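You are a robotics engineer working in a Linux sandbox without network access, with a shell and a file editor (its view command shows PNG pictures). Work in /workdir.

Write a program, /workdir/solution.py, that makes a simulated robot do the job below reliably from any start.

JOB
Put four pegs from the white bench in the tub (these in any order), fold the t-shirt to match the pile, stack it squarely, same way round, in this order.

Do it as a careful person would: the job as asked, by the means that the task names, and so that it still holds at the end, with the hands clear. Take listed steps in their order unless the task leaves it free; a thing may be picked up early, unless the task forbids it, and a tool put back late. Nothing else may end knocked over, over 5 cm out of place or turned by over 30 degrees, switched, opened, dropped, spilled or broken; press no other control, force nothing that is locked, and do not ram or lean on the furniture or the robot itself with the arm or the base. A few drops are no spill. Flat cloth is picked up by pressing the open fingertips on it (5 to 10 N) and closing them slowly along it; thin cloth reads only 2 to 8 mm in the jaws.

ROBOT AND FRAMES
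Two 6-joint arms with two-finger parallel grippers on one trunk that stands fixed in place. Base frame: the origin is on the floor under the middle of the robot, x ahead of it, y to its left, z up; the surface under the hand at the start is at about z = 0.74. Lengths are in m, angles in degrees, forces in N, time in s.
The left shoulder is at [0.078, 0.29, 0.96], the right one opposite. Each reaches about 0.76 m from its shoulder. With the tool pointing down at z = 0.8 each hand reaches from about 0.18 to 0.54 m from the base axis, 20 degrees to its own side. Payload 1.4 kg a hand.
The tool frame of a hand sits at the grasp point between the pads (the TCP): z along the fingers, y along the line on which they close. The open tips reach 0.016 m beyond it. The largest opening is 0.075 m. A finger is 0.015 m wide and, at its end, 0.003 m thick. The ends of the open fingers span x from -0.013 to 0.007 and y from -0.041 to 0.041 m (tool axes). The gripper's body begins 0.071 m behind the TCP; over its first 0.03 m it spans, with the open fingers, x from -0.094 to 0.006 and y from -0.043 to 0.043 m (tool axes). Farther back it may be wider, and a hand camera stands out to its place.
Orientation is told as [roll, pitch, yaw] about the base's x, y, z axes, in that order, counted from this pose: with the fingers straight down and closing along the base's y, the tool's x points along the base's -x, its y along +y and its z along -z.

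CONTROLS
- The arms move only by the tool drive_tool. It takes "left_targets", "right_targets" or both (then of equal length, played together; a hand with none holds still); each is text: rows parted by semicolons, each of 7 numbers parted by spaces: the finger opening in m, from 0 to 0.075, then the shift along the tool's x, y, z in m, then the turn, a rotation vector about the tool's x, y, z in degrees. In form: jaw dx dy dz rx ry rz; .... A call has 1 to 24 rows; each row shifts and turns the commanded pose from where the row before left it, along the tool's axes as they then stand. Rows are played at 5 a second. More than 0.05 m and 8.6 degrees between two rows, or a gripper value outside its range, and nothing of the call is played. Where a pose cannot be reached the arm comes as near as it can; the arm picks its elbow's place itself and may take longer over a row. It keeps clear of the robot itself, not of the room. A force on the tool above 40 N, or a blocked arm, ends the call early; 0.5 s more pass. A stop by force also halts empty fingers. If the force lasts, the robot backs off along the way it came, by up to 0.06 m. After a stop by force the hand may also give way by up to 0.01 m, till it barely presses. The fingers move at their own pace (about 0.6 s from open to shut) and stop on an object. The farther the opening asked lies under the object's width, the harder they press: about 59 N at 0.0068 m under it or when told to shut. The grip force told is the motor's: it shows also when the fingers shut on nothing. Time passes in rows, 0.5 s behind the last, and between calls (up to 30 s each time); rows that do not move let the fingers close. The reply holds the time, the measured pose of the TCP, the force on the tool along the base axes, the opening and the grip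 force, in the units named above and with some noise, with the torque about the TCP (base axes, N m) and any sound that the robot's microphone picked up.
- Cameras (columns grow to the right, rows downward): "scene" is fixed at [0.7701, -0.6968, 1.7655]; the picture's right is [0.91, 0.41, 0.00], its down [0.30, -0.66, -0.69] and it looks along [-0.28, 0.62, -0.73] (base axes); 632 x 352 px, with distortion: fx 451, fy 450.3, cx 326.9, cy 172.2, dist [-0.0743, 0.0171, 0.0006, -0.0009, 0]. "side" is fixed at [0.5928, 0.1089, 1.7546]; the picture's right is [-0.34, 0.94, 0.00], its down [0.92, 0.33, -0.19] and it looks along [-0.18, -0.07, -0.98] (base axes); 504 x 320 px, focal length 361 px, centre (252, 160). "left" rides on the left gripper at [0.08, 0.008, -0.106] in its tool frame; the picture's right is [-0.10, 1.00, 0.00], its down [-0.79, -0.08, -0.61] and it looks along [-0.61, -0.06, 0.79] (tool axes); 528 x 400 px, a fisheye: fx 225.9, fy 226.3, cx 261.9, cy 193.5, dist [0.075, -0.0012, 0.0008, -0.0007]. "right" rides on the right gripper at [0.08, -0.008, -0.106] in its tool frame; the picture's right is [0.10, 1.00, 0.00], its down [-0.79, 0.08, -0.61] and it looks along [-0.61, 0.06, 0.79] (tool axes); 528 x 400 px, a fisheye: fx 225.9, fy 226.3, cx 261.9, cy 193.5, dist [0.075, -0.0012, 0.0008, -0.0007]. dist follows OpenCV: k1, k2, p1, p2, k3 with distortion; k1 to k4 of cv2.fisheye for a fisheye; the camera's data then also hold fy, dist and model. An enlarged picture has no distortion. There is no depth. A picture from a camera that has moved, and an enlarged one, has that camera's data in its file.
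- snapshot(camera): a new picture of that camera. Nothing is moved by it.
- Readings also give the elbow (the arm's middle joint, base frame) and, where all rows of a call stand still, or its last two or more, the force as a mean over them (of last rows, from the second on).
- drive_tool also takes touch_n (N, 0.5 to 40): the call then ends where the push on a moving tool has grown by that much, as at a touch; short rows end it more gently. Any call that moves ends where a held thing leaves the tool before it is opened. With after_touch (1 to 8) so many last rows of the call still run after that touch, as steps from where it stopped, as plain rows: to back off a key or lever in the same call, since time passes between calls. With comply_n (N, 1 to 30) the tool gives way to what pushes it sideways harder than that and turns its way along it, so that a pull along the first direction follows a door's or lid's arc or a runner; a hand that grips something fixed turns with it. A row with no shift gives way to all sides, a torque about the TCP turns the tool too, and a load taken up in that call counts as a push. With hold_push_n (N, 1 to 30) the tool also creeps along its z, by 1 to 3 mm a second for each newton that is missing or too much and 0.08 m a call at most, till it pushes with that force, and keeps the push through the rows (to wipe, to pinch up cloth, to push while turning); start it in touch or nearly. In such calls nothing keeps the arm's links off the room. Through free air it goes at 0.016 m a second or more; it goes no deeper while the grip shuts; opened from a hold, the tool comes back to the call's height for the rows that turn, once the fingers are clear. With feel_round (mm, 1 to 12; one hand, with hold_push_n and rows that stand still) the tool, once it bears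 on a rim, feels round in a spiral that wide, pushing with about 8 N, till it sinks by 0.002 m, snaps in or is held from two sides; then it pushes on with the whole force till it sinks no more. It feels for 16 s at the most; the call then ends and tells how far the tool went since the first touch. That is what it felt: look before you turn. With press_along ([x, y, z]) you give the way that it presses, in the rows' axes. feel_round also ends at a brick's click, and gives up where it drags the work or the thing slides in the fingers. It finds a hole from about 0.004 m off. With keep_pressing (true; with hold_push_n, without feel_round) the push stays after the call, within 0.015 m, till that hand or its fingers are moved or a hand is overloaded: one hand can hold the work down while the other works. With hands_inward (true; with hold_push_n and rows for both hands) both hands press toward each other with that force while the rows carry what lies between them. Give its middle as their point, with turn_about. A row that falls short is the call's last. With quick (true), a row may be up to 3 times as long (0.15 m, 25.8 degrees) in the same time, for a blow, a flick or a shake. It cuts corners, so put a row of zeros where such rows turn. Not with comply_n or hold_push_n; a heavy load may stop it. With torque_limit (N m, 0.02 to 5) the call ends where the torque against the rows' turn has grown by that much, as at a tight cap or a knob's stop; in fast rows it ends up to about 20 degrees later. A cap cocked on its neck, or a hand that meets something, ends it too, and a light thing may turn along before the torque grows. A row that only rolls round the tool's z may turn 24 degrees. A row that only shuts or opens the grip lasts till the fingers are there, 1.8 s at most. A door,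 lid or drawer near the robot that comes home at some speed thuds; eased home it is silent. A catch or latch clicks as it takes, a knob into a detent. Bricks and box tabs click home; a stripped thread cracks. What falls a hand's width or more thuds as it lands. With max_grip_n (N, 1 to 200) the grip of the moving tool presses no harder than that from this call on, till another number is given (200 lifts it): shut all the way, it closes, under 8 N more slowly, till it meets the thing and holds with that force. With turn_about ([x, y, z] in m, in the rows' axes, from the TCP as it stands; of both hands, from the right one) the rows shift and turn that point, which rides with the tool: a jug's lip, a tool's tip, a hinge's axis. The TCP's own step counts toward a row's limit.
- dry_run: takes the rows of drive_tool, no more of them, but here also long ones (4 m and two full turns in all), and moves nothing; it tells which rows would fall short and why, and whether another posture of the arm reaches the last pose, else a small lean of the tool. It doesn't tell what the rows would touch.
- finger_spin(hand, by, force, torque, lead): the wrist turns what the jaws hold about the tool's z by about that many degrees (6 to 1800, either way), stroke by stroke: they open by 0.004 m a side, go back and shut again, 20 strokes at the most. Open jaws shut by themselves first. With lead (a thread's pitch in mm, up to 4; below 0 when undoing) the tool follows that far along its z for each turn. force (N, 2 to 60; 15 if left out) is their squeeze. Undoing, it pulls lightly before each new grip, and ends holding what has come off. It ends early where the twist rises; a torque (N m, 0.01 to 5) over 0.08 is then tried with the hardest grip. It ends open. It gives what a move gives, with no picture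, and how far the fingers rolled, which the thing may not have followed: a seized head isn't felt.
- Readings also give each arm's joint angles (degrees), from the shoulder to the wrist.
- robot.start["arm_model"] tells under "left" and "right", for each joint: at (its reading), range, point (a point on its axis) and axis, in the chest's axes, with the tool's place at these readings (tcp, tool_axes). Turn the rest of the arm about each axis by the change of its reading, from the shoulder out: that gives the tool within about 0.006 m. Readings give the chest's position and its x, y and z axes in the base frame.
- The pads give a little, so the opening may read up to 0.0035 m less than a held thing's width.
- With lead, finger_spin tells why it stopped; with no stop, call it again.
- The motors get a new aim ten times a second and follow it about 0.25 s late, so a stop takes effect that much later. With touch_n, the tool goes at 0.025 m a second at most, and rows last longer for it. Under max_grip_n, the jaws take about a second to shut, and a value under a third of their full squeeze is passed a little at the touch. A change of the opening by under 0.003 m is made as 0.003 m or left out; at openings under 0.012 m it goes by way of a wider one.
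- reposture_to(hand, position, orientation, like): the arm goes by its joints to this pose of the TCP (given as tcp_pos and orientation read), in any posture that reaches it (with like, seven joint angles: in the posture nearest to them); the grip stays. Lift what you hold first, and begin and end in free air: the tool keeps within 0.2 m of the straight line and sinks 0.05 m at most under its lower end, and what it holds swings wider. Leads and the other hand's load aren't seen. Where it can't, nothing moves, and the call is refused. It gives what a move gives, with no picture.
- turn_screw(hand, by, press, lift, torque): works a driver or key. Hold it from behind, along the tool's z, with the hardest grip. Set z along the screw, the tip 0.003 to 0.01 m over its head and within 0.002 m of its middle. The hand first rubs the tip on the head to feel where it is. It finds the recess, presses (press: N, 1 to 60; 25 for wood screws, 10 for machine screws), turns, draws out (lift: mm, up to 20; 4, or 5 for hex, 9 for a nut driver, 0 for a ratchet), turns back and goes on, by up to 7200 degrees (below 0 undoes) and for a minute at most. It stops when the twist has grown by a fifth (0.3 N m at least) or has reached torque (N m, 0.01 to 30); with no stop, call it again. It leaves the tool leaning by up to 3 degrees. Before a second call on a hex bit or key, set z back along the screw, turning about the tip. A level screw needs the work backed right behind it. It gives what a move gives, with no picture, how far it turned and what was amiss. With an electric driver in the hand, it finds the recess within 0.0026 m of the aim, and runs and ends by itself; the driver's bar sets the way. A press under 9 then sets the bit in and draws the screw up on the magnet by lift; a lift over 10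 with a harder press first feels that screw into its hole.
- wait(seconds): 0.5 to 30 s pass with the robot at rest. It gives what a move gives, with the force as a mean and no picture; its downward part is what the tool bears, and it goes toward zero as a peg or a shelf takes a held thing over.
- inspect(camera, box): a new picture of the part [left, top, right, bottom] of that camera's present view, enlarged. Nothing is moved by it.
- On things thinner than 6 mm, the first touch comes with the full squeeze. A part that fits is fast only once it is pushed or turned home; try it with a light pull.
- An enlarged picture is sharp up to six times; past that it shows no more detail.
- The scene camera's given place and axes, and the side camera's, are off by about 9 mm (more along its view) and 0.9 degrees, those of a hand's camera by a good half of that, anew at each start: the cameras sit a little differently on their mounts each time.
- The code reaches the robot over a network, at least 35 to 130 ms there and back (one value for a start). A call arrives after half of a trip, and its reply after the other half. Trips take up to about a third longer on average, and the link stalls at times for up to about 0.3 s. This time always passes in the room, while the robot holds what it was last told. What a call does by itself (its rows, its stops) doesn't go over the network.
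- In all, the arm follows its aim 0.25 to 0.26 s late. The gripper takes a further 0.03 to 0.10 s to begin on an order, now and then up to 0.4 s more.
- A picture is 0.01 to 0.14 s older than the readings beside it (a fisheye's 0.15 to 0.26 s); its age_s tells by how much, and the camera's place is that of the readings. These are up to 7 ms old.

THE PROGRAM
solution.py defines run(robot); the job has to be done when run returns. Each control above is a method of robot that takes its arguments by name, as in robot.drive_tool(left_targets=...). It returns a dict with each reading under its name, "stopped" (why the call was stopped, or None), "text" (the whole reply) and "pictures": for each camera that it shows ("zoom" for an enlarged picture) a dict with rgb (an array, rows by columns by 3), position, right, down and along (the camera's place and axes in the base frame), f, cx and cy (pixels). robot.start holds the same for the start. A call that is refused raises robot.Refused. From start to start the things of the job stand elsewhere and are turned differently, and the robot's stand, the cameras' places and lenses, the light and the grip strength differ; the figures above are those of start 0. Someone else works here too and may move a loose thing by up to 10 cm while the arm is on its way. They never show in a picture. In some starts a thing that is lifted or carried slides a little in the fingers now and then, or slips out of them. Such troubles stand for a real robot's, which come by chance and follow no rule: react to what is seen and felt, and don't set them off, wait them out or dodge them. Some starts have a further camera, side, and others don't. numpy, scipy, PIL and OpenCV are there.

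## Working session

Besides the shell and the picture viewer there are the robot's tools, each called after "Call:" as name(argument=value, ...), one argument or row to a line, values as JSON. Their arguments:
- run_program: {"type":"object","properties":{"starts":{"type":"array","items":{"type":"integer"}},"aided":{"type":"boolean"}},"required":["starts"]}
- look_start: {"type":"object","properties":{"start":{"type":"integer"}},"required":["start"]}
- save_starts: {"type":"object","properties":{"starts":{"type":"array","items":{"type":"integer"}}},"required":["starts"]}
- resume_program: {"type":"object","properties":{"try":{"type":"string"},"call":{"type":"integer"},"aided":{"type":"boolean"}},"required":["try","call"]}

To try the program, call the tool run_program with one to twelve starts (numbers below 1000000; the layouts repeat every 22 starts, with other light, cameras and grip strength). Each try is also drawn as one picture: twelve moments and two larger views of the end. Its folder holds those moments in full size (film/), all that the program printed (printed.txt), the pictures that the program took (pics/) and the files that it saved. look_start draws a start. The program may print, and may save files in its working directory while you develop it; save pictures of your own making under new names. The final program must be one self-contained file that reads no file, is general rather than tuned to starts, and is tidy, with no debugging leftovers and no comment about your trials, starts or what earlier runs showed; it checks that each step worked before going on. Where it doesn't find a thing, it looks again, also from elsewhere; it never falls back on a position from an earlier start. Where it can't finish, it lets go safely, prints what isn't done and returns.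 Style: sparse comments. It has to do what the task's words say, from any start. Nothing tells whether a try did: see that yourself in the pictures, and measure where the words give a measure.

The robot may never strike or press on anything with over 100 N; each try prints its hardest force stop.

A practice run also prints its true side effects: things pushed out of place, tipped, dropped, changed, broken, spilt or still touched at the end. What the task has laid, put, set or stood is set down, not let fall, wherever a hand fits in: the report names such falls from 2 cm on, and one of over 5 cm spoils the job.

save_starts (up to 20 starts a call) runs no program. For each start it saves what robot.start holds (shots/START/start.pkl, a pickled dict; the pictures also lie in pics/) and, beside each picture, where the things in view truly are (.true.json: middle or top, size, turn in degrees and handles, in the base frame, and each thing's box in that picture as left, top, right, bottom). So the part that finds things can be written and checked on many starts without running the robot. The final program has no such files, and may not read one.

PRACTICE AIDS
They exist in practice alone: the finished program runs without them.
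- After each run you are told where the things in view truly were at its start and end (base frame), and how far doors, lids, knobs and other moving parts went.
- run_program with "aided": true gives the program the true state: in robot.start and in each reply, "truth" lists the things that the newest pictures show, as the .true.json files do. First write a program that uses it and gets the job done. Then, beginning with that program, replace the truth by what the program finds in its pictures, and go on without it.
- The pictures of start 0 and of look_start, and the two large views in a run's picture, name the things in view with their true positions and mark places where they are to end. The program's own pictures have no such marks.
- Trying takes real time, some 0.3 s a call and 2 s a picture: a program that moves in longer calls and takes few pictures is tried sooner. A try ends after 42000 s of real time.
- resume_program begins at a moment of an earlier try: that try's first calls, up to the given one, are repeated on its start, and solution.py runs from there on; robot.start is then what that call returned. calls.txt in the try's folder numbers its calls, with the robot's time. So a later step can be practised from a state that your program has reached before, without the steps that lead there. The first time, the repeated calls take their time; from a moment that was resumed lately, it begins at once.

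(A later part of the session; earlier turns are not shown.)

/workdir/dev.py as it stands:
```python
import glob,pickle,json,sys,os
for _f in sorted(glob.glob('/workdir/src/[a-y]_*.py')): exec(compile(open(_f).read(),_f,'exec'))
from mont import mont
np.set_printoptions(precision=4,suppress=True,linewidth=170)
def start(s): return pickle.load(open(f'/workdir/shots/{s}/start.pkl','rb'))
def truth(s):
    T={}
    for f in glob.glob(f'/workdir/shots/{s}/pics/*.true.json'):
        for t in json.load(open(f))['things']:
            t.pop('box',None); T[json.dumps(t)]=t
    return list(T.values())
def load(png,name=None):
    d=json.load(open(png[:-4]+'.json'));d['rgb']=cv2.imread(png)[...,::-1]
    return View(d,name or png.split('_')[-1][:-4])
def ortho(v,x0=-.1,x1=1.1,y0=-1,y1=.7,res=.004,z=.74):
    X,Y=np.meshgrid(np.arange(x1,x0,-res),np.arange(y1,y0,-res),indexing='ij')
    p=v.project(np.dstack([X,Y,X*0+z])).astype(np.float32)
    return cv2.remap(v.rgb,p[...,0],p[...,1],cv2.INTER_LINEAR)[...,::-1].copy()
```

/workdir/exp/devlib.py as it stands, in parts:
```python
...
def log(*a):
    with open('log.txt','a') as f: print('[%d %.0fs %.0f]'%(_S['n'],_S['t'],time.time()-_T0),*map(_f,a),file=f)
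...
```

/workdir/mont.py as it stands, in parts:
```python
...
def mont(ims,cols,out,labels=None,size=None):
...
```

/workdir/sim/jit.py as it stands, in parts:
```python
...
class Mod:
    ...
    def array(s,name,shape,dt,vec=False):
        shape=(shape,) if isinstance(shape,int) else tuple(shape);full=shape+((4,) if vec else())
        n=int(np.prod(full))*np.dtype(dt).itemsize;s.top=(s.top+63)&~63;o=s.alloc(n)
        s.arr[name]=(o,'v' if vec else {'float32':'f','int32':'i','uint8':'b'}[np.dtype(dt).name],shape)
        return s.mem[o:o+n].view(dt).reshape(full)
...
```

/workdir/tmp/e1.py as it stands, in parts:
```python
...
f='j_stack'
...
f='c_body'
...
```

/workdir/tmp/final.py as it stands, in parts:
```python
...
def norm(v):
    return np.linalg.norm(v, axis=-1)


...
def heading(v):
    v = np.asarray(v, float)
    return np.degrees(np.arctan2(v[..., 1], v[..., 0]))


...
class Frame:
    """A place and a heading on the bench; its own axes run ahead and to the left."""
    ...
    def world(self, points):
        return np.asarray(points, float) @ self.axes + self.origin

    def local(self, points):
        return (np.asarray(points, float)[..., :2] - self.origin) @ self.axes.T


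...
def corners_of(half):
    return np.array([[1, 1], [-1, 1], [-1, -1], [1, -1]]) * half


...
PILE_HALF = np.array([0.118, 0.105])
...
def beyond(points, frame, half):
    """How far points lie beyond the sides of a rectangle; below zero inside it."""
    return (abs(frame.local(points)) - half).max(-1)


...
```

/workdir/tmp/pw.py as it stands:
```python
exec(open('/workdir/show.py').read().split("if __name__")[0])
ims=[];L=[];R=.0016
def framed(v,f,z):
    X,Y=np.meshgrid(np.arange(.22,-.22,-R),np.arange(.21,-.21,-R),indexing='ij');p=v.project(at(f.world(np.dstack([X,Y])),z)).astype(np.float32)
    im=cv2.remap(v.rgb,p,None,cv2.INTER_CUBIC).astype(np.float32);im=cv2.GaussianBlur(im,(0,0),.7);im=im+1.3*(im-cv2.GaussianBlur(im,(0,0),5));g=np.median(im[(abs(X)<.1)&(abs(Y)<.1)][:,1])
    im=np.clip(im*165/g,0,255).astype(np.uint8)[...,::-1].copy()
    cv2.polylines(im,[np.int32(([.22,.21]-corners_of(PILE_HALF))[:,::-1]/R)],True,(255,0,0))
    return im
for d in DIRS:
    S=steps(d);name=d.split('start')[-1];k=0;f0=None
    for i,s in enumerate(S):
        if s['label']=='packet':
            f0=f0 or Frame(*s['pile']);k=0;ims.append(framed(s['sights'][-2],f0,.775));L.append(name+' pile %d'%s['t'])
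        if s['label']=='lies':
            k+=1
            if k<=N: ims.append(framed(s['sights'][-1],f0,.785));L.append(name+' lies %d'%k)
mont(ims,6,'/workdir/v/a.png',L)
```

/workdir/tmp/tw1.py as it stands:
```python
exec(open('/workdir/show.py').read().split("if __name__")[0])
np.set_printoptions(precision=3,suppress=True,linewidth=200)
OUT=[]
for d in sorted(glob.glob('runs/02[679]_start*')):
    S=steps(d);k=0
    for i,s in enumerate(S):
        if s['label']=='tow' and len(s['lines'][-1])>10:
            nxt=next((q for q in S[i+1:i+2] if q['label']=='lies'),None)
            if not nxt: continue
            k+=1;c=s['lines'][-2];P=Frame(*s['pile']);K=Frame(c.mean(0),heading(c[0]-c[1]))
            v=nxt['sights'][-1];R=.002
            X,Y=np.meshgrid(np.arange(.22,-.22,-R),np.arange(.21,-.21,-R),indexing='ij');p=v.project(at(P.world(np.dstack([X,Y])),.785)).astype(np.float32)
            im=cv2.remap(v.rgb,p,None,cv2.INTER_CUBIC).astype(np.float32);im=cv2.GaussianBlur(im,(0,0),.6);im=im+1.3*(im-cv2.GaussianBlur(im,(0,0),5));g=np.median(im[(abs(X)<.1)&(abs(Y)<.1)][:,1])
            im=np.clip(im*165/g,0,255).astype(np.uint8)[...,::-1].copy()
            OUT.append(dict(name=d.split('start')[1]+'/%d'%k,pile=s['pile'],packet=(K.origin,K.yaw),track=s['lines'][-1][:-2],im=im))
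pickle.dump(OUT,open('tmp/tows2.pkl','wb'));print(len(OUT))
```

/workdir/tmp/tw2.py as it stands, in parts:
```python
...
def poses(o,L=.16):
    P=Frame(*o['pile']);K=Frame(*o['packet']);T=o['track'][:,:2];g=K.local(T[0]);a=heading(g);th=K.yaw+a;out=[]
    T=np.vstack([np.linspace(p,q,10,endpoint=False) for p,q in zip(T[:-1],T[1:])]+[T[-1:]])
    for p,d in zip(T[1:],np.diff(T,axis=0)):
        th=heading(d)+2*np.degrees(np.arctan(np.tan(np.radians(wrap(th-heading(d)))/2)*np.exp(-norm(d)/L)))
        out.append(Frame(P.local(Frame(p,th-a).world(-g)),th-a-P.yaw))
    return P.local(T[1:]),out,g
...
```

View /workdir/v/a.png

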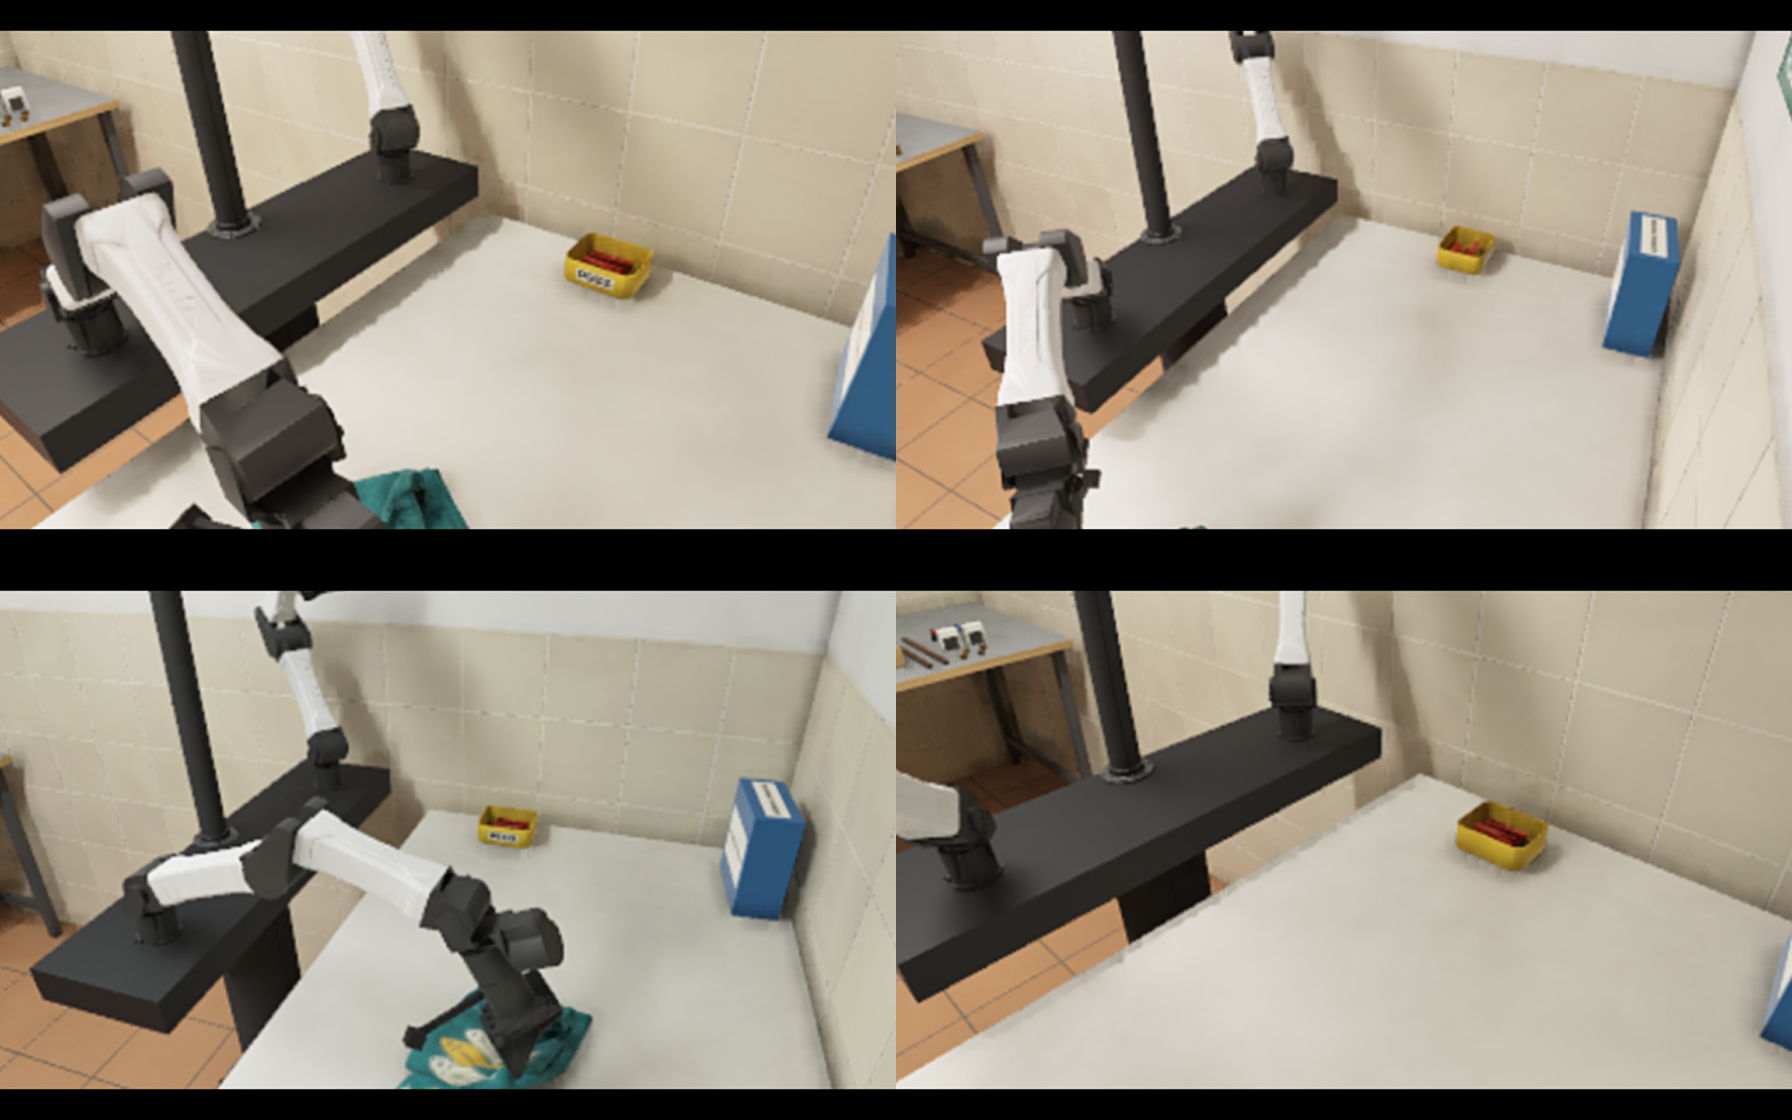

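```bash
cd /workdir; export OPENBLAS_NUM_THREADS=1; (echo "DIRS=['runs/029_start298','runs/029_start300','runs/027_start235'];N=1"; sed 's/mont(ims,6/ims=ims[:0]+[i for i,l in zip(ims,L)];print(L);mont(ims,6/' tmp/pw.py) | python3 -; python3 - <<'E'
import subprocess,re,glob
for d in sorted(glob.glob('/workdir/runs/02[79]_start*')):
    L=open(d+'/log.txt').read().split('\n')
    for i,l in enumerate(L):
        if '] tow ' in l and 'None' not in l:
            p=next((x for x in L[i:i+3] if 'pinched' in x),'')
            q=next((x for x in L[i:i+16] if '] lies ' in x),'')
            print(d[-3:],l[l.index(']')+2:][:150],'|',p[p.find('pinched'):][:80],'|',q[q.find('pile moved'):][:45]);break
E
```

```text
['298 pile 333', '298 lies 1', '298 pile 574', '298 lies 1', '298 pile 870', '298 lies 1', '298 pile 1105', '298 lies 1', '300 pile 376', '300 lies 1', '300 pile 619', '300 lies 1', '300 pile 941', '300 lies 1', '300 pile 1123', '300 pile 1144', '300 lies 1', '235 pile 309', '235 lies 1']
221 tow 0.2661 [-0.088 -0.08 ] [[0.111, 0.4953], [-0.0979, -0.0894]] -85.9293 -86.0088 | pinched [[0.5019, -0.0165, 0.7434]] [0.0064] [7.1] | pile moved [0.005 0.008] -0.0914 rough 0.0585
224 tow 0.5727 [-0.093 -0.07 ] [[-0.0395, 0.5202], [-0.1038, -0.0787]] -97.5001 -98.2126 | pinched [[0.484, -0.0095, 0.7459]] [0.0063] [9.6] | pile moved [ 0.001 -0.005] -0.161 rough 0.112
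225 tow 0.288 [-0.089 -0.075] [[0.2613, 0.5574], [-0.1, -0.0837]] -75.4383 -76.1404 | pinched [[0.4828, 0.0032, 0.7474]] [0.0063] [10.4] | pile moved [0.01  0.001] -2.2131 rough 0.1876
227 tow 0.2622 [-0.075 -0.073] [[-0.0678, 0.5899], [-0.0846, -0.0833]] -112.4456 -112.4726 | pinched [[0.4903, 0.0051, 0.7444]] [0.007] [7.7] | pile moved [-0.003 -0.004] 0.9753 rough 0.056
232 tow 0.8609 [-0.096 -0.066] [[-0.2351, 0.44], [-0.1078, -0.0744]] -123.5189 -123.2288 | pinched [[0.5148, 0.064, 0.7449]] [0.006] [7.5] | pile moved [-0.005 -0.   ] -0.7703 rough 0.03
233 tow 0.3916 [-0.077 -0.08 ] [[-0.1656, 0.5078], [-0.087, -0.0898]] -118.8321 -118.784 | pinched [[0.5067, -0.0067, 0.7486]] [0.0043] [6.6] | pile moved [ 0.004 -0.001] 0.1782 rough 0.041
234 tow 0.7851 [-0.087 -0.074] [[-0.1812, 0.624], [-0.0979, -0.0825]] -112.2555 -113.7075 | pinched [[0.4869, -0.0087, 0.7466]] [0.007] [8.3] | pile moved [ 0.007 -0.001] 0.0332 rough 0.044
235 tow 1.2031 [-0.084 -0.069] [[-0.2221, 0.45], [-0.0943, -0.078]] -115.3824 -116.3665 | pinched [[0.497, -0.0177, 0.7461]] [0.0063] [7.6] | pile moved [ 0.008 -0.021] -16.9066 rough 0.0
237 tow 0.2555 [-0.094 -0.067] [[0.1187, 0.5624], [-0.1055, -0.0751]] -91.2543 -91.7744 | pinched [[0.4799, -0.0241, 0.7396]] [0.0066] [6.6] | pile moved [-0.001 -0.005] 0.8215 rough 0.052
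239 tow 0.377 [-0.086 -0.071] [[0.0319, 0.5154], [-0.0971, -0.0797]] -91.2543 -91.5524 | pinched [[0.4907, -0.013, 0.746]] [0.0071] [7.9] | pile moved [ 0.003 -0.001] 1.2457 rough 0.041
241 tow 0.4331 [-0.08  -0.077] [[0.1562, 0.4628], [-0.0903, -0.0866]] -80.2368 -80.0402 | pinched [[0.4935, 0.0561, 0.7441]] [0.0063] [8.7] | pile moved [0.001 0.01 ] 5.6385 rough 0.0437
298 tow 1.2248 [-0.093 -0.078] [[-0.2235, 0.4409], [-0.1043, -0.0865]] -121.3939 -120.9124 | pinched [[0.5293, 0.0637, 0.7509]] [0.0032] [8.1] | pile moved [ 0.002 -0.015] -1.2196 rough 0.03
300 tow 0.9079 [-0.089 -0.079] [[-0.1739, 0.6204], [-0.1, -0.0886]] -109.4851 -110.2172 | pinched [[0.5021, -0.013, 0.7476]] [0.0043] [8.0] | pile moved [ 0.004 -0.004] 0.0569 rough 0.042
301 tow 1.258 [-0.087 -0.073] [[-0.2138, 0.443], [-0.0975, -0.0819]] -107.3114 -108.0644 | pinched [[0.493, -0.0261, 0.7424]] [0.0073] [7.8] | pile moved [ 0.003 -0.015] -4.3557 rough 0.04
304 tow 0.2854 [-0.083 -0.087] [[0.2029, 0.4682], [-0.0923, -0.0969]] -83.3286 -83.0982 | pinched [[0.4989, 0.0149, 0.7468]] [0.0044] [8.5] | pile moved [-0.  0.] 0.0334 rough 0.042
307 tow 0.3799 [-0.093 -0.082] [[0.1573, 0.4478], [-0.1037, -0.0915]] -72.7733 -72.6294 | pinched [[0.492, 0.0451, 0.7412]] [0.0064] [7.1] | pile moved [-0.002 -0.001] 0.068 rough 0.0435
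308 tow 0.5717 [-0.084 -0.084] [[-0.1266, 0.5674], [-0.0934, -0.0941]] -108.0263 -108.0638 | pinched [[0.5088, -0.0108, 0.7471]] [0.0062] [8.1] | pile moved [-0.002  0.003] 0.1511 rough 0.044
312 tow 0.5978 [-0.085 -0.079] [[-0.0235, 0.516], [-0.0952, -0.0884]] -91.0469 -91.49 | pinched [[0.4987, -0.0153, 0.7477]] [0.0046] [8.2] | pile moved [0. 0.] 0.0 rough 0.041
313 tow 0.2497 [-0.088 -0.078] [[0.266, 0.5372], [-0.0989, -0.0876]] -74.1738 -74.6657 | pinched [[0.4939, -0.0118, 0.7497]] [0.004] [8.6] | pile moved [-0.001  0.002] 0.1705 rough 0.049
315 tow 0.2458 [-0.079 -0.075] [[-0.064, 0.5814], [-0.0887, -0.0843]] -109.9066 -109.9079 | pinched [[0.4993, -0.0078, 0.7461]] [0.0041] [9.2] | pile moved [0.005 0.001] 0.2682 rough 0.0473
316 tow 0.3298 [-0.096 -0.083] [[-0.2143, 0.5849], [-0.107, -0.0918]] -121.3135 -121.3363 | pinched [[0.5071, -0.0345, 0.7482]] [0.0027] [8.5] | pile moved [0.003 0.   ] 0.1487 rough 0.0503
318 tow 0.3011 [-0.082 -0.082] [[0.2762, 0.4395], [-0.0917, -0.0915]] -57.8909 -59.0458 | pinched [[0.4984, -0.0334, 0.7442]] [0.0048] [7.1] | pile moved [-0.003  0.003] 0.3569 rough 0.051
```

View /workdir/v/a.png

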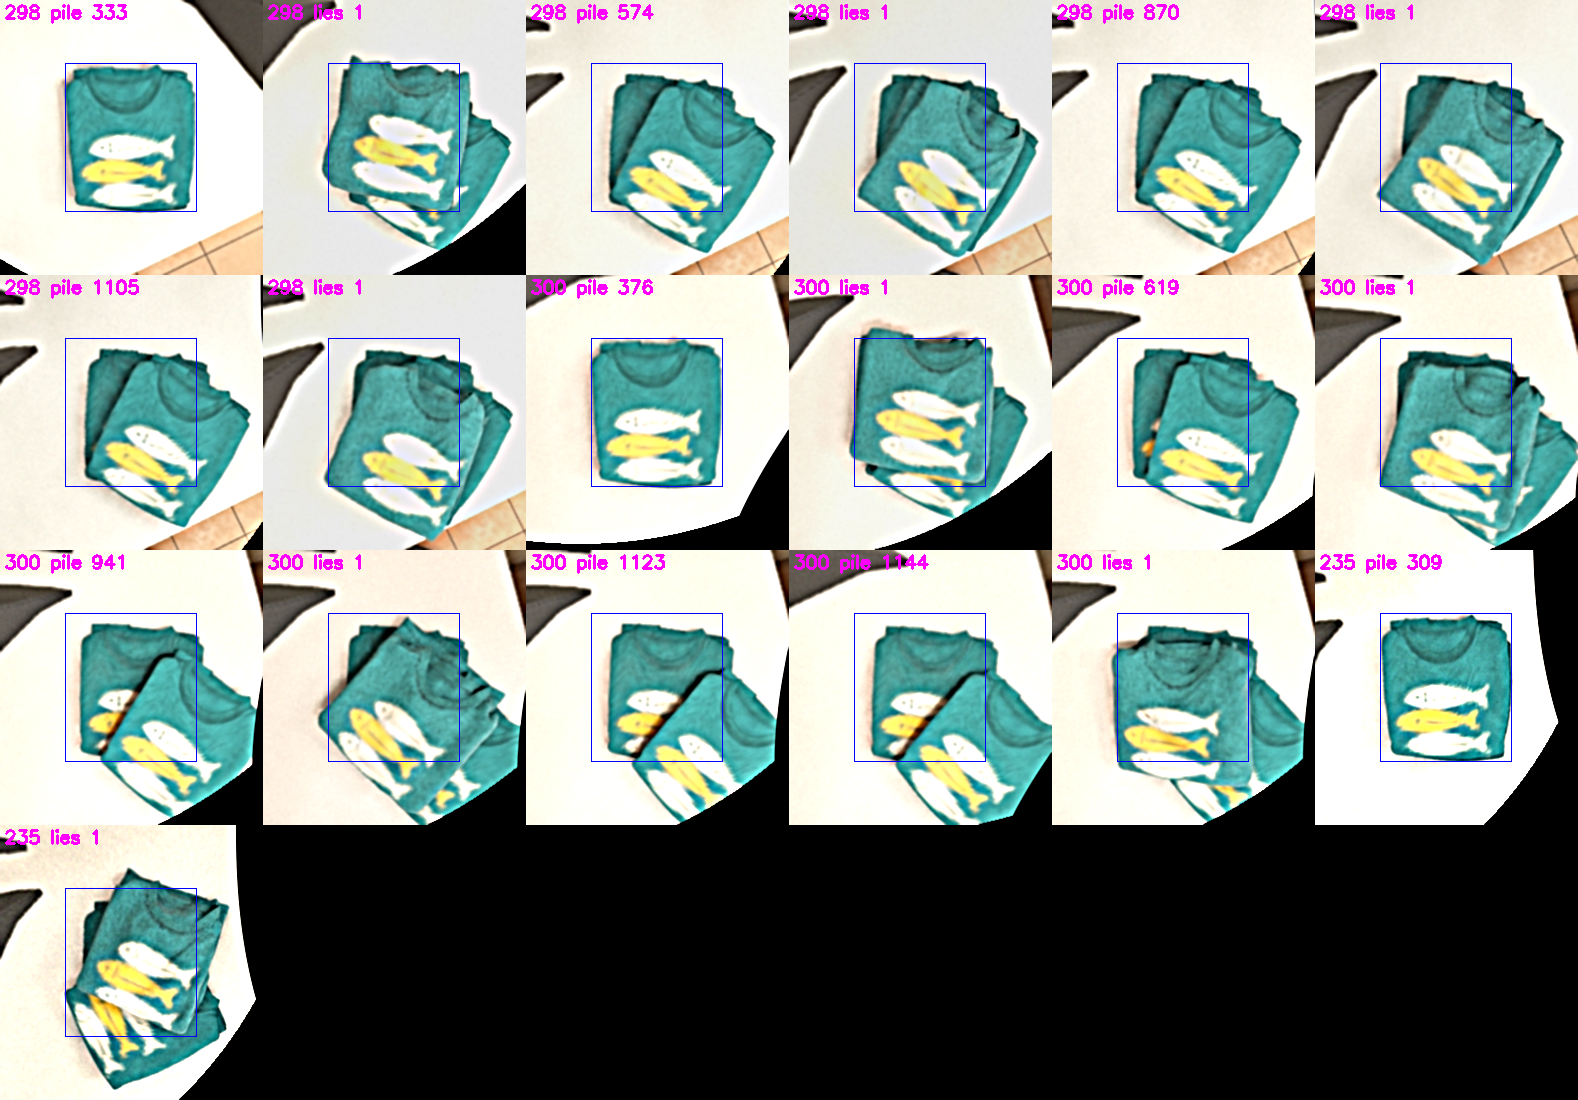

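```bash
cd /workdir; export OPENBLAS_NUM_THREADS=1; python3 - < tmp/tw1.py; cat > tmp/tw3.py <<'E'
exec(open('/workdir/tmp/tw2.py').read().split("if __name__")[0])
rows=[];ims=[];L=[]
BAD={'298/1':'BAD cw','300/1':'BAD cw','235/1':'BAD ccw','232/1':'mild','301/1':'mild','234/1':'mild','118/1':'13deg','300/2':'moved more'}
for o in OUT:
    if not o['name'].endswith('/1'): continue
    T,F,g=poses(o);e=np.argmax(beyond(T,Frame((0,0),0),PILE_HALF)<0)
    P=Frame(*o['pile']);w=P.world(T[e]);r=norm(w-[.06,-.3])
    c=PILE_HALF-.006
    q=np.array([f.local(c) for f in F]);ins=(abs(q)<PILE_HALF).all(1);k=np.argmax(ins)
    rel=q[min(k+2,len(q)-1)]-q[max(k-2,0)]
    rows.append((T[e][0],'%7s pile %s %4d entry %s head %4d yaw %3d reach %.3f rmax %.3f | FL corner enters packet at %s rel dir %4d  gripdist %.3f  %s'%(o['name'],P.origin,P.yaw,T[e],heading(T[e+1]-T[e]),F[e].yaw,r,norm(o['track'][:,:2]-[.06,-.3]).max(),q[k],heading(rel),norm(q[k]-g),BAD.get(o['name'],''))))
    if o['name'][:3] in('298','300','235','232','301','234','308','316','233','118','315','312'):
        im=np.full((400,400,3),255,np.uint8);px=lambda p:np.int32(([.4,.55]-np.array(p))[:,::-1]/.002)
        cv2.fillPoly(im,[px(corners_of(PILE_HALF))],(200,230,200))
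        for i in range(0,len(F),12): cv2.polylines(im,[px(F[i].world(corners_of(PILE_HALF)))],True,(255-i,100,i+60),1,cv2.LINE_AA)
        cv2.polylines(im,[px(T)],False,(0,0,255),2);ims.append(im);L.append(o['name']+' '+BAD.get(o['name'],''))
for r in sorted(rows): print(r[1])
mont(ims,4,'v/a.png',L)
E
python3 - < tmp/tw3.py
```

```text
31
  232/1 pile [ 0.519 -0.432]  -26 entry [0.054 0.1  ] head  -60 yaw  95 reach 0.555 rmax 0.576 | FL corner enters packet at [-0.061 -0.105] rel dir   25  gripdist 0.052  mild
  235/1 pile [ 0.584 -0.508]  -15 entry [0.063 0.104] head  -60 yaw  88 reach 0.624 rmax 0.672 | FL corner enters packet at [-0.06  -0.102] rel dir   30  gripdist 0.041  BAD ccw
  233/1 pile [ 0.45  -0.535]  -22 entry [0.069 0.1  ] head  -74 yaw  73 reach 0.522 rmax 0.546 | FL corner enters packet at [-0.04  -0.104] rel dir   35  gripdist 0.045  
  234/1 pile [ 0.477 -0.655]  -16 entry [0.08  0.101] head  -75 yaw  72 reach 0.592 rmax 0.638 | FL corner enters packet at [-0.079 -0.105] rel dir   31  gripdist 0.032  mild
  224/1 pile [ 0.527 -0.525]    1 entry [0.081 0.104] head  -82 yaw  68 reach 0.558 rmax 0.599 | FL corner enters packet at [-0.091 -0.103] rel dir   27  gripdist 0.033  
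  227/1 pile [ 0.38  -0.575]  -16 entry [0.085 0.103] head  -84 yaw  61 reach 0.475 rmax 0.524 | FL corner enters packet at [-0.071 -0.102] rel dir   32  gripdist 0.029  
  315/1 pile [ 0.38  -0.577]  -16 entry [0.087 0.104] head  -89 yaw  59 reach 0.479 rmax 0.521 | FL corner enters packet at [-0.08  -0.104] rel dir   28  gripdist 0.030  
  308/1 pile [ 0.467 -0.59 ]  -16 entry [0.09  0.101] head  -89 yaw  60 reach 0.565 rmax 0.568 | FL corner enters packet at [-0.075 -0.104] rel dir   29  gripdist 0.022  
  239/1 pile [ 0.486 -0.527]    3 entry [0.09  0.104] head  -89 yaw  58 reach 0.522 rmax 0.557 | FL corner enters packet at [-0.098 -0.103] rel dir   28  gripdist 0.034  
  312/1 pile [ 0.53 -0.53]    1 entry [0.09  0.104] head  -96 yaw  58 reach 0.570 rmax 0.584 | FL corner enters packet at [-0.083 -0.102] rel dir   27  gripdist 0.024  
  221/1 pile [ 0.459 -0.518]    9 entry [0.091 0.103] head  -98 yaw  46 reach 0.484 rmax 0.519 | FL corner enters packet at [-0.085 -0.104] rel dir   33  gripdist 0.024  
  304/1 pile [ 0.39  -0.489]   11 entry [0.093 0.101] head -118 yaw  28 reach 0.407 rmax 0.533 | FL corner enters packet at [-0.075 -0.103] rel dir   33  gripdist 0.018  
  307/1 pile [ 0.475 -0.425]   18 entry [0.096 0.104] head -110 yaw  39 reach 0.473 rmax 0.549 | FL corner enters packet at [-0.097 -0.103] rel dir   27  gripdist 0.022  
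  241/1 pile [ 0.475 -0.43 ]   17 entry [0.098 0.104] head -104 yaw  40 reach 0.477 rmax 0.555 | FL corner enters packet at [-0.092 -0.103] rel dir   33  gripdist 0.029  
  300/1 pile [ 0.482 -0.655]  -16 entry [0.104 0.1  ] head  -98 yaw  63 reach 0.621 rmax 0.625 | FL corner enters packet at [-0.112 -0.097] rel dir   24  gripdist 0.028  BAD cw
  237/1 pile [ 0.431 -0.592]    7 entry [0.104 0.101] head -103 yaw  52 reach 0.493 rmax 0.539 | FL corner enters packet at [-0.117 -0.088] rel dir   26  gripdist 0.031  
  316/1 pile [ 0.362 -0.639]  -32 entry [0.104 0.102] head  -99 yaw  67 reach 0.541 rmax 0.542 | FL corner enters packet at [-0.115 -0.098] rel dir   20  gripdist 0.024  
  318/1 pile [ 0.481 -0.55 ]   31 entry [0.104 0.101] head -126 yaw  18 reach 0.471 rmax 0.542 | FL corner enters packet at [-0.102 -0.105] rel dir   32  gripdist 0.031  
  298/1 pile [ 0.519 -0.433]  -26 entry [0.109 0.101] head  -83 yaw  85 reach 0.608 rmax 0.611 | FL corner enters packet at [-0.113 -0.085] rel dir   17  gripdist 0.021  BAD cw
  313/1 pile [ 0.414 -0.604]   19 entry [0.109 0.104] head -122 yaw  25 reach 0.453 rmax 0.513 | FL corner enters packet at [-0.117 -0.101] rel dir   29  gripdist 0.037  
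  225/1 pile [ 0.417 -0.606]   19 entry [0.113 0.101] head -115 yaw  32 reach 0.463 rmax 0.528 | FL corner enters packet at [-0.114 -0.09 ] rel dir   31  gripdist 0.029  
  301/1 pile [ 0.574 -0.509]  -15 entry [0.114 0.103] head  -79 yaw  87 reach 0.666 rmax 0.675 | FL corner enters packet at [-0.113 -0.08 ] rel dir   23  gripdist 0.027  mild
```

View /workdir/v/a.png

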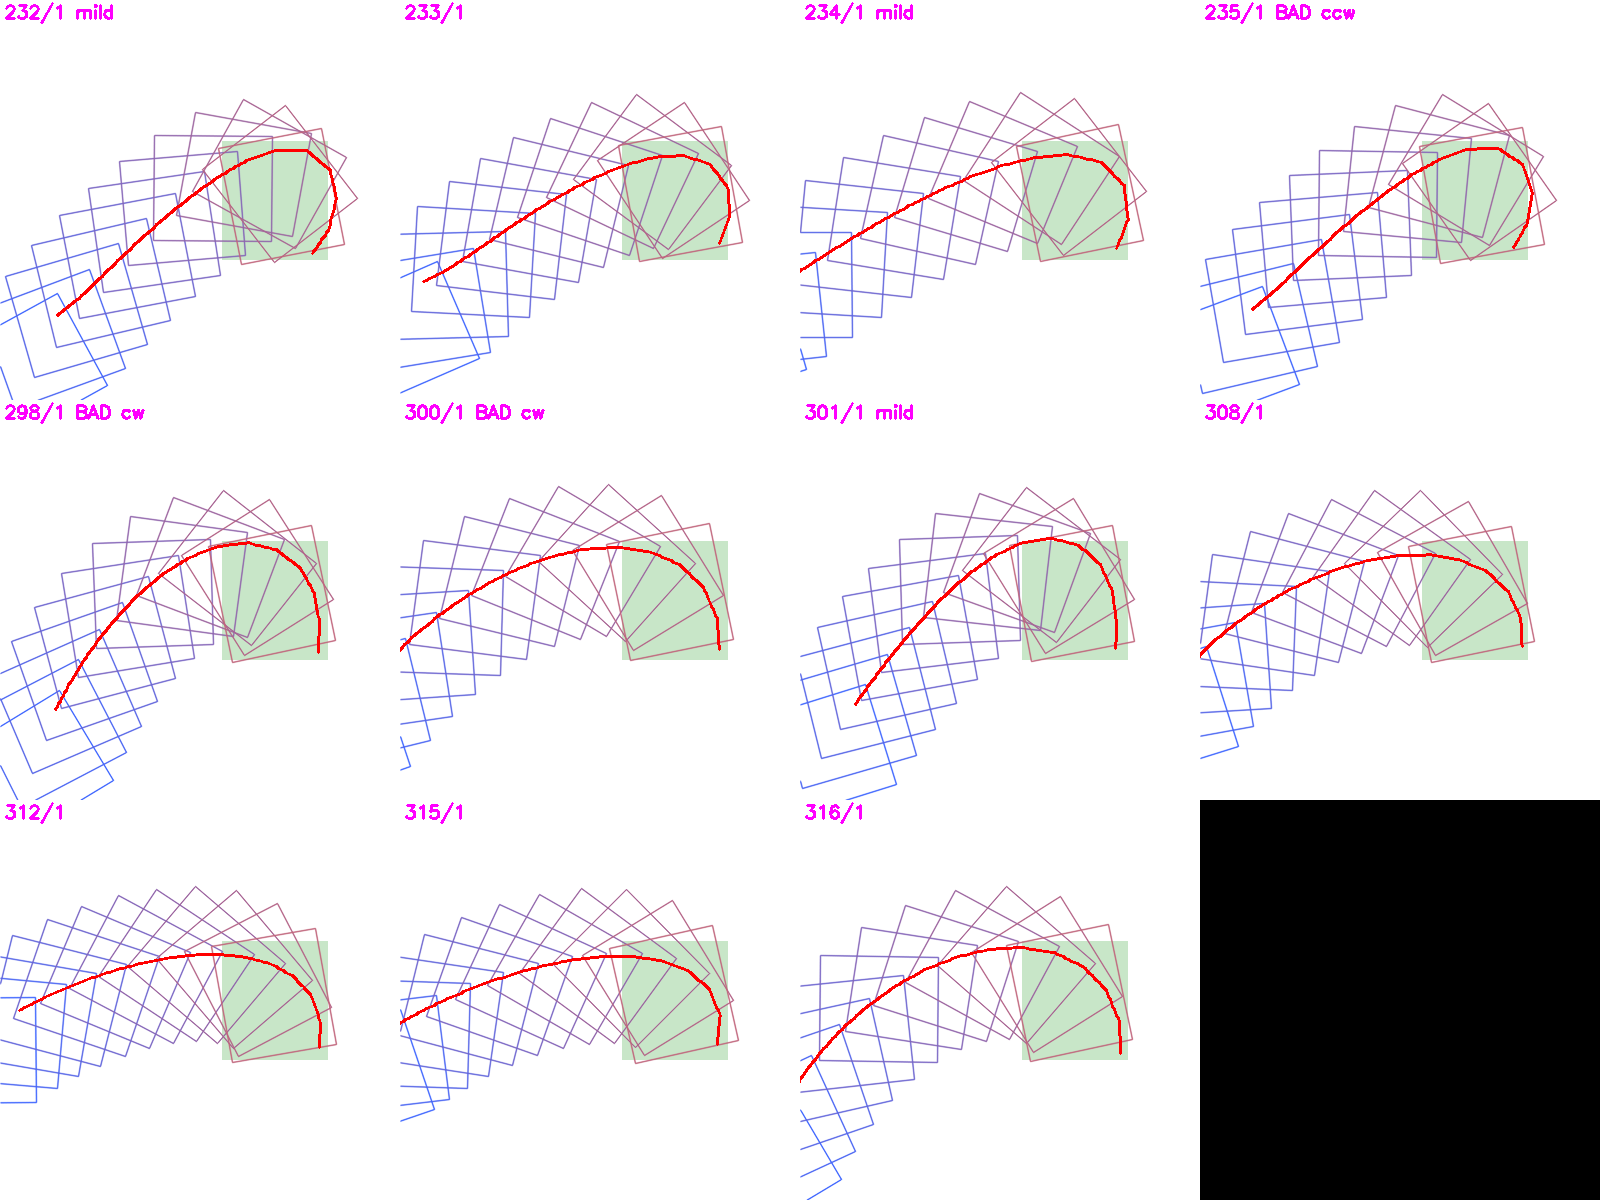

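```bash
cd /workdir; cat src/e_bench.py; cat exp/devlib.py; head -c 1500 runs/029_start298/calls.txt
```

```text
# ---------------------------------------------------------------- what lies on the bench

PEG_HALF = np.array([0.039, 0.009])
TUB_HALF = np.array([0.065, 0.055])
TUB_RIM = BENCH + 0.05
PILE_HALF = np.array([0.118, 0.105])
PILE_TOP = BENCH + 0.041
PRINT_PLACE = -0.04


def distance_to(points, frame, half):
    return norm(np.maximum(abs(frame.local(points)) - half, 0))


def beyond(points, frame, half):
    """How far points lie beyond the sides of a rectangle; below zero inside it."""
    return (abs(frame.local(points)) - half).max(-1)


class Bench:
    """Where the pegs, the tub, the pile and the shirt were seen last."""

    def __init__(self, body):
        self.body = body
        self.eyes = Eyes(body)
        self.grid = Grid((0.08, -0.86), (0.9, 0.68), 0.003)
        self.edge = Frame((0.16, 0), 0)
        self.sights, self.pegs = [], []
        self.tub = self.pile = self.shirt = None
        self.pile_fit, self.pile_covered = 0.0, False

    def survey(self):
        """Parks the arms and looks at the whole bench with every camera."""
        self.body.park()
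        self.sights = self.eyes.overview()
        self.find_things()

    def get_bearings(self):
        """The first survey, with a round of closer looks that calibrates the cameras and the arms."""
        self.survey()
        marks = at([thing.origin for thing in self.find_pegs() + [self.tub] if thing] or [(0.5, 0)], BENCH)
        closer = []
        for hand in HANDS:
            for joints in self.eyes.viewpoints(hand, marks, 6):
                Move(self.body).swing({hand: joints, OTHER[hand]: PARK}).pause(4).play()
                closer.append(self.eyes.look(hand))
        self.survey()
        self.eyes.calibrate(self.sights + closer)
        log("bias", [self.body.arm[h].bias for h in HANDS])  #DEV
        self.find_edge()
        self.pile = None
        self.find_things()
        if self.pile_fit < 0.75 or not self.tub or self.shirt is None:
            self.pile = None
            self.search()

    def look_closer(self, hand, xy, yaw=None, height=0.27):
        """A picture by one hand from above a place, or from as near to it as the arm gets."""
        arm = self.body.arm[hand]
        xy = arm.base + unit(xy - arm.base) * np.clip(0.6 * norm(xy - arm.base) + 0.11, 0.28, 0.55)
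        plan = self.body.plan({hand: [Station(at(xy, BENCH + height), arm.bearing(xy) if yaw is None else yaw, SUPPLE)]})
        if not plan:
            raise Failure("the hand cannot get there to look")
        Move(self.body).begin(plan, 0.02).pause(3).play()
        return self.eyes.look(hand)

    def look_down(self, hand, point):
        """A picture by one hand from as straight above a point as the arm allows."""
        Move(self.body).swing({hand: self.eyes.lookout(hand, point), OTHER[hand]: PARK}, {hand: 0.015}).pause(7).play()
        return self.eyes.look(hand)

    def search(self):
        """Looks over the bench from other places too."""
        self.body.park()
        self.sights = self.eyes.overview()
        for hand in HANDS:
            for x, y in ((0.3, 0.05), (0.6, 0.1), (0.55, 0.36), (0.32, 0.36)):
                with contextlib.suppress(Failure):
                    self.sights.append(self.look_closer(hand, np.array([x, y if hand == "left" else -1.5 * y])))
        self.find_things()

    def near(self, y):
        """The x at which the bench begins."""
        return (self.edge.axes[0] @ self.edge.origin - self.edge.axes[0, 1] * np.asarray(y)) / self.edge.axes[0, 0]

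    def find_edge(self):
        floor, white = (footprint(self.sights, colour, self.grid, [BENCH]) > 0.5 for colour in ("floor", "white"))
        points = self.grid.xy[1:-4][floor[:-5] & ~floor[1:-4] & morph(white, cv2.MORPH_OPEN, 5)[5:]]
        points = points[(points[:, 1] > -0.65) & (points[:, 1] < 0.4) & (points[:, 0] < 0.6)]
        best = 50
        for yaw in np.arange(-60, 60.1, 1):
            depth = np.sort(points @ way(yaw))
            support = np.searchsorted(depth, depth + 0.01) - np.arange(len(depth))
            if len(depth) and support.max() > best:
                best, self.edge = support.max(), Frame(way(yaw) * (depth[support.argmax()] + 0.007), yaw)
        log("edge", self.edge.origin, self.edge.yaw, best)  #DEV

    def find_things(self):
        grid, room = self.grid, self.body.room
        if not self.pile_covered:
            self.find_pile()
        self.shirt = self.find_shirt(self.sights)
        self.tub = self.tub and self.find_tub(Grid(self.tub.origin - 0.12, self.tub.origin + 0.12, 0.003)) or self.find_tub(grid)
        for name in ("tub", "pile", "shirt"):
            room.boxes.pop(name, None)
        if self.tub:
            room.boxes["tub"] = self.tub, TUB_HALF, BENCH, TUB_RIM
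            room.wall = max(room.wall, self.tub.origin[1] + 0.075)
        if self.pile:
            room.boxes["pile"] = self.pile, PILE_HALF, BENCH, PILE_TOP + 0.02 * self.pile_covered
        log("seen", [(n, f.origin, round(f.yaw)) for n, f in [("tub", self.tub), ("pile", self.pile)] if f], self.pile_fit)  #DEV

    def find_shirt(self, sights):
        cloth = morph(footprint(sights, "garment", self.grid, [BENCH + 0.009]) > 0.55, cv2.MORPH_OPEN, 1)
        loose = cloth & ~self.grid.within(self.pile, PILE_HALF + 0.025) if self.pile else cloth
        for blob in self.grid.blobs(loose, 0.008):
            hull = filled(blob, convex=True)
            printed = hull & (footprint(sights, "print", self.grid, [BENCH + 0.012]) > 0.5)
            if self.tub:
                printed &= ~self.grid.within(self.tub, TUB_HALF + 0.03)
            return filled(blob | hull & morph(morph(printed, cv2.MORPH_OPEN, 1), cv2.MORPH_DILATE, 19))
        return None

    def find_pegs(self):
        grid = self.grid
        red = morph(footprint(self.sights, "peg", grid, [BENCH + 0.009]) > 0.4, cv2.MORPH_CLOSE, 1)
        red &= self.edge.local(grid.xy)[..., 0] > -0.03
        if self.tub:
            red &= ~grid.within(self.tub, TUB_HALF - 0.004)
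        self.pegs = [self.peg_in(blob) for blob in grid.blobs(red, 0.0005)]
        self.body.room.wall = max([self.body.room.wall] + [peg.origin[1] + 0.075 for peg in self.pegs])
        log("pegs", [(f.origin, round(f.yaw)) for f in self.pegs])  #DEV
        return self.pegs

    def peg_in(self, blob):
        box, (length, width) = box_of(self.grid.xy[blob])
        if length < 0.1 and width < 0.033:
            return box
        return matches(self.grid.outline(blob), outline_of(corners_of(PEG_HALF)), 3)[0].frame

    def find_tub(self, grid):
        yellow = footprint(self.sights, "tub", grid, [TUB_RIM - 0.025, TUB_RIM]) > 0.55
        for blob in grid.blobs(morph(yellow & (self.edge.local(grid.xy)[..., 0] > -0.03), cv2.MORPH_CLOSE, 3), 0.005):
            box, size = box_of(grid.xy[blob])
            if abs(size - 2 * TUB_HALF).max() < 0.025 and blob.sum() == blob[1:-1, 1:-1].sum():
                return box
        return None

    def fit_pile(self, guess):
        """Moves the pattern of a folded shirt (cloth, print, bare bench around) to where the pictures suit it best."""
        grid = Grid(guess.origin - 0.25, guess.origin + 0.25, 0.005)
        cloth = 2 * footprint(self.sights, "cloth", grid, [PILE_TOP - 0.012], 0.5) - 1
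        points = Grid((-0.15, -0.135), (0.151, 0.136), 0.015).xy.reshape(-1, 2)
        printed = beyond(points, Frame((PRINT_PLACE, 0), 0), (0.058, 0.07)) < 0
        pattern = np.where(printed, -0.5, np.clip(-beyond(points, Frame((0, 0), 0), PILE_HALF) / 0.008, -1, 1))
        nudges, frame = np.array(list(itertools.product((0, -1, 1), repeat=3))), guess
        for size in (0.02, 0.014, 0.01, 0.007, 0.004, 0.002):
            frames = [Frame(frame.origin + size * nudge[:2], frame.yaw + 400 * size * nudge[2]) for nudge in nudges]
            blurred = cv2.GaussianBlur(cloth, (0, 0), 1 + 100 * size)
            frame = frames[np.argmax(grid.sample(blurred, [f.world(points) for f in frames]) @ pattern)]
        return grid.sample(cloth, frame.world(points)) @ pattern / abs(pattern).sum(), frame

    def find_pile(self):
        """Follows the pile from where it was, or finds it by its print; its frame points from the fold to the collar."""
        fits = [self.fit_pile(self.pile)] if self.pile else []
        if all(fit < 0.7 for fit, _ in fits):
            prints = []
            for mark in (mark for sight in self.sights for mark in sight.marks(["print"])):
                if all(norm(mark.frame.origin - other.origin) > 0.05 for other in prints):
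                    prints.append(mark.frame)
            guesses = [Frame(f.origin - PRINT_PLACE * way(f.yaw + side), f.yaw + side) for f in prints for side in (90, -90)]
            fits += [self.fit_pile(guess) for guess in guesses
                     if not self.pile or abs(wrap(guess.yaw - self.pile.yaw)) < 60 and norm(guess.origin - self.pile.origin) < 0.16]
        self.pile_fit, frame = max(fits, key=lambda fit: fit[0], default=(0, None))
        if self.pile_fit > 0.5:
            self.pile = frame

    def is_free(self, points):
        """Whether fingertips can come down on the bench at all of these places."""
        gaps = [distance_to(points, thing, half) - 0.03 for thing, half in ((self.tub, TUB_HALF), (self.pile, PILE_HALF)) if thing]
        return np.min([self.edge.local(points)[:, 0], *gaps]) > 0

    def free_spot(self, wish, radius, pegs, weights=(1, 1)):
        """The clear place within the left arm's easy reach that is nearest to the wish."""
        spots = Grid((0.3, -0.05), (0.56, 0.381), 0.01).xy.reshape(-1, 2)
        gaps = [self.edge.local(spots)[:, 0]] + [distance_to(spots, peg, PEG_HALF) for peg in pegs]
        if self.shirt is not None:
            gaps.append(cKDTree(self.grid.xy[self.shirt][::7]).query(spots)[0])
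        if "tub" in self.body.room.boxes:
            gaps.append(distance_to(spots, self.tub, TUB_HALF))
        return spots[np.argmin(norm((spots - wish) * weights) + 50 * np.maximum(radius - np.min(gaps, 0), 0))]

    def tub_has_moved(self, hand):
        """Whether the hand's camera shows bare bench where the tub was seen."""
        grid = Grid(self.tub.origin - 0.1, self.tub.origin + 0.1, 0.004)
        white, clear, tub = self.eyes.look(hand).map(("white", "clear", "tub"), grid, TUB_RIM - 0.015)
        log("tub moved?", (white * clear * (1 - tub))[grid.within(self.tub, TUB_HALF - 0.008)].mean())  #DEV
        return (white * clear * (1 - tub))[grid.within(self.tub, TUB_HALF - 0.008)].mean() > 0.12
import time, traceback, pickle
np.set_printoptions(precision=3,suppress=True,linewidth=200)
_T0=time.time(); _S={'t':0,'n':0,'truth':None,'lines':[]}
def _f(x):
    if isinstance(x,(float,np.floating)): return round(float(x),4)
    if isinstance(x,(list,tuple)): return [_f(y) for y in x]
    return x
def log(*a):
    with open('log.txt','a') as f: print('[%d %.0fs %.0f]'%(_S['n'],_S['t'],time.time()-_T0),*map(_f,a),file=f)
class Spy:
    def __init__(s,r):
        s.r=r; s.start=dict(r.start); s.Refused=r.Refused; _S['truth']=r.start.get('truth'); _S['robot']=s
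        _S['model']=s.start.get('arm_model')
    def __getattr__(s,k):
        def f(**kw):
            _S['n']+=1
            o=getattr(s.r,k)(**kw)
            _S['t']=o.get('time_s',_S['t'])
            if 'truth' in o and any(t['name']=='teal t-shirt' for t in o['truth']): _S['truth']=o['truth']
            for l in o['text'].split('\n'):
                if k in('drive_tool','wait','reposture_to') and not l.startswith(('left_','right_','chest','time_s')) and l and 'allow a turn' not in l and 'stops so far' not in l: log('  >',l[:400])
            return o
        return f
_REC=[]
def keep(name,now):
    if len(_REC)<20 and 'BOT' not in globals():
        _REC.append((name,{k:v for k,v in now.items() if k not in('pictures','truth')},now['pictures'][name]))
        if len(_REC)==20: pickle.dump((dict(_REC[0][1],arm_model=_S['model']),_REC),open('rec.pkl','wb'))
def shirt():
    t=[t for t in _S['truth'] or [] if t['name']=='teal t-shirt']; return t[0] if t else None
def _dump(label,sights,**more):
    V=[dict({k:v for k,v in s.__dict__.items() if k not in('masks','colour')},clear=np.packbits(s.masks['clear']>0)) for s in sights]
    _S['k']=_S.get('k',0)+1
    with open('steps%02d.pkl'%(_S['k']//6),'ab') as f: pickle.dump(dict(label=label,n=_S['n'],t=_S['t'],sights=V,lines=_S['lines'],truth=shirt(),**more),f)
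    _S['lines']=[]
def draw(points,label=None,bench=None):
    _S['lines'].append(np.array(points))
    if label:
        _dump(label,bench.sights,pile=bench.pile and(bench.pile.origin,bench.pile.yaw),outline=None if bench.shirt is None else bench.grid.outline(bench.shirt).points)
        t=shirt()
        if t: log('truth',{k:v for k,v in t.items() if k not in('name','centre','corners','box')})
def held(tag):
    if 'BOT' in globals(): log(tag,[BOT.held(h) for h in HANDS])
    if tag!='pinch': _dump(tag,[_S['eyes'].look(c) for c in (['scene'] if tag=='hang' else ['scene','right','left','side'])])
1 2.0 s drive_tool
2 2.1 s snapshot
3 2.2 s snapshot
4 2.3 s snapshot
5 2.4 s snapshot
6 5.5 s drive_tool
7 5.6 s snapshot
8 8.0 s drive_tool
9 8.1 s snapshot
10 10.9 s drive_tool
11 11.0 s snapshot
12 13.2 s drive_tool
13 13.3 s snapshot
14 15.9 s drive_tool
15 16.0 s snapshot
16 18.4 s drive_tool
17 18.5 s snapshot
18 21.9 s drive_tool
19 22.0 s snapshot
20 24.4 s drive_tool
21 24.5 s snapshot
22 26.9 s drive_tool
23 27.0 s snapshot
24 29.2 s drive_tool
25 29.3 s snapshot
26 32.1 s drive_tool
27 32.2 s snapshot
28 34.8 s drive_tool
29 34.9 s snapshot
30 37.9 s drive_tool
31 38.0 s snapshot
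32 38.1 s snapshot
33 38.2 s snapshot
34 38.3 s snapshot
35 39.9 s snapshot
36 40.0 s snapshot
37 40.1 s snapshot
38 40.2 s snapshot
39 43.7 s drive_tool
40 43.7 s snapshot
41 48.5 s drive_tool
42 53.9 s drive_tool
43 56.1 s drive_tool
44 58.3 s drive_tool
45 58.4 s snapshot
46 58.5 s snapshot
47 58.6 s snapshot
48 58.7 s snapshot
49 62.1 s drive_tool
50 62.2 s snapshot
51 66.3 s drive_tool
52 68.9 s drive_tool
53 69.0 s snapshot
54 71.2 s drive_tool
55 73.4 s drive_tool
56 75.8 s drive_tool
57 75.9 s snapshot
58 76.0 s snapshot
59 76.1 s snapshot
60 76.2 s snapshot
61 79.3 s drive_tool
62 79.4 s snapshot
63 80.5 s wait
64 80.6 s snapshot
65 84.9 s drive_tool
66 88.1 s drive_tool
67 88.2 s snapshot
68 90.4 s drive_tool
69 92.8 s drive_tool
70 95.5 s drive_tool
71 95.6 s snapshot
72 95.7 s snapshot
73 95.8 s snapshot
74 96.0 s snapshot
75 99.0 s drive_tool
76 99.1 s snapshot
77 103.0 s dri
```

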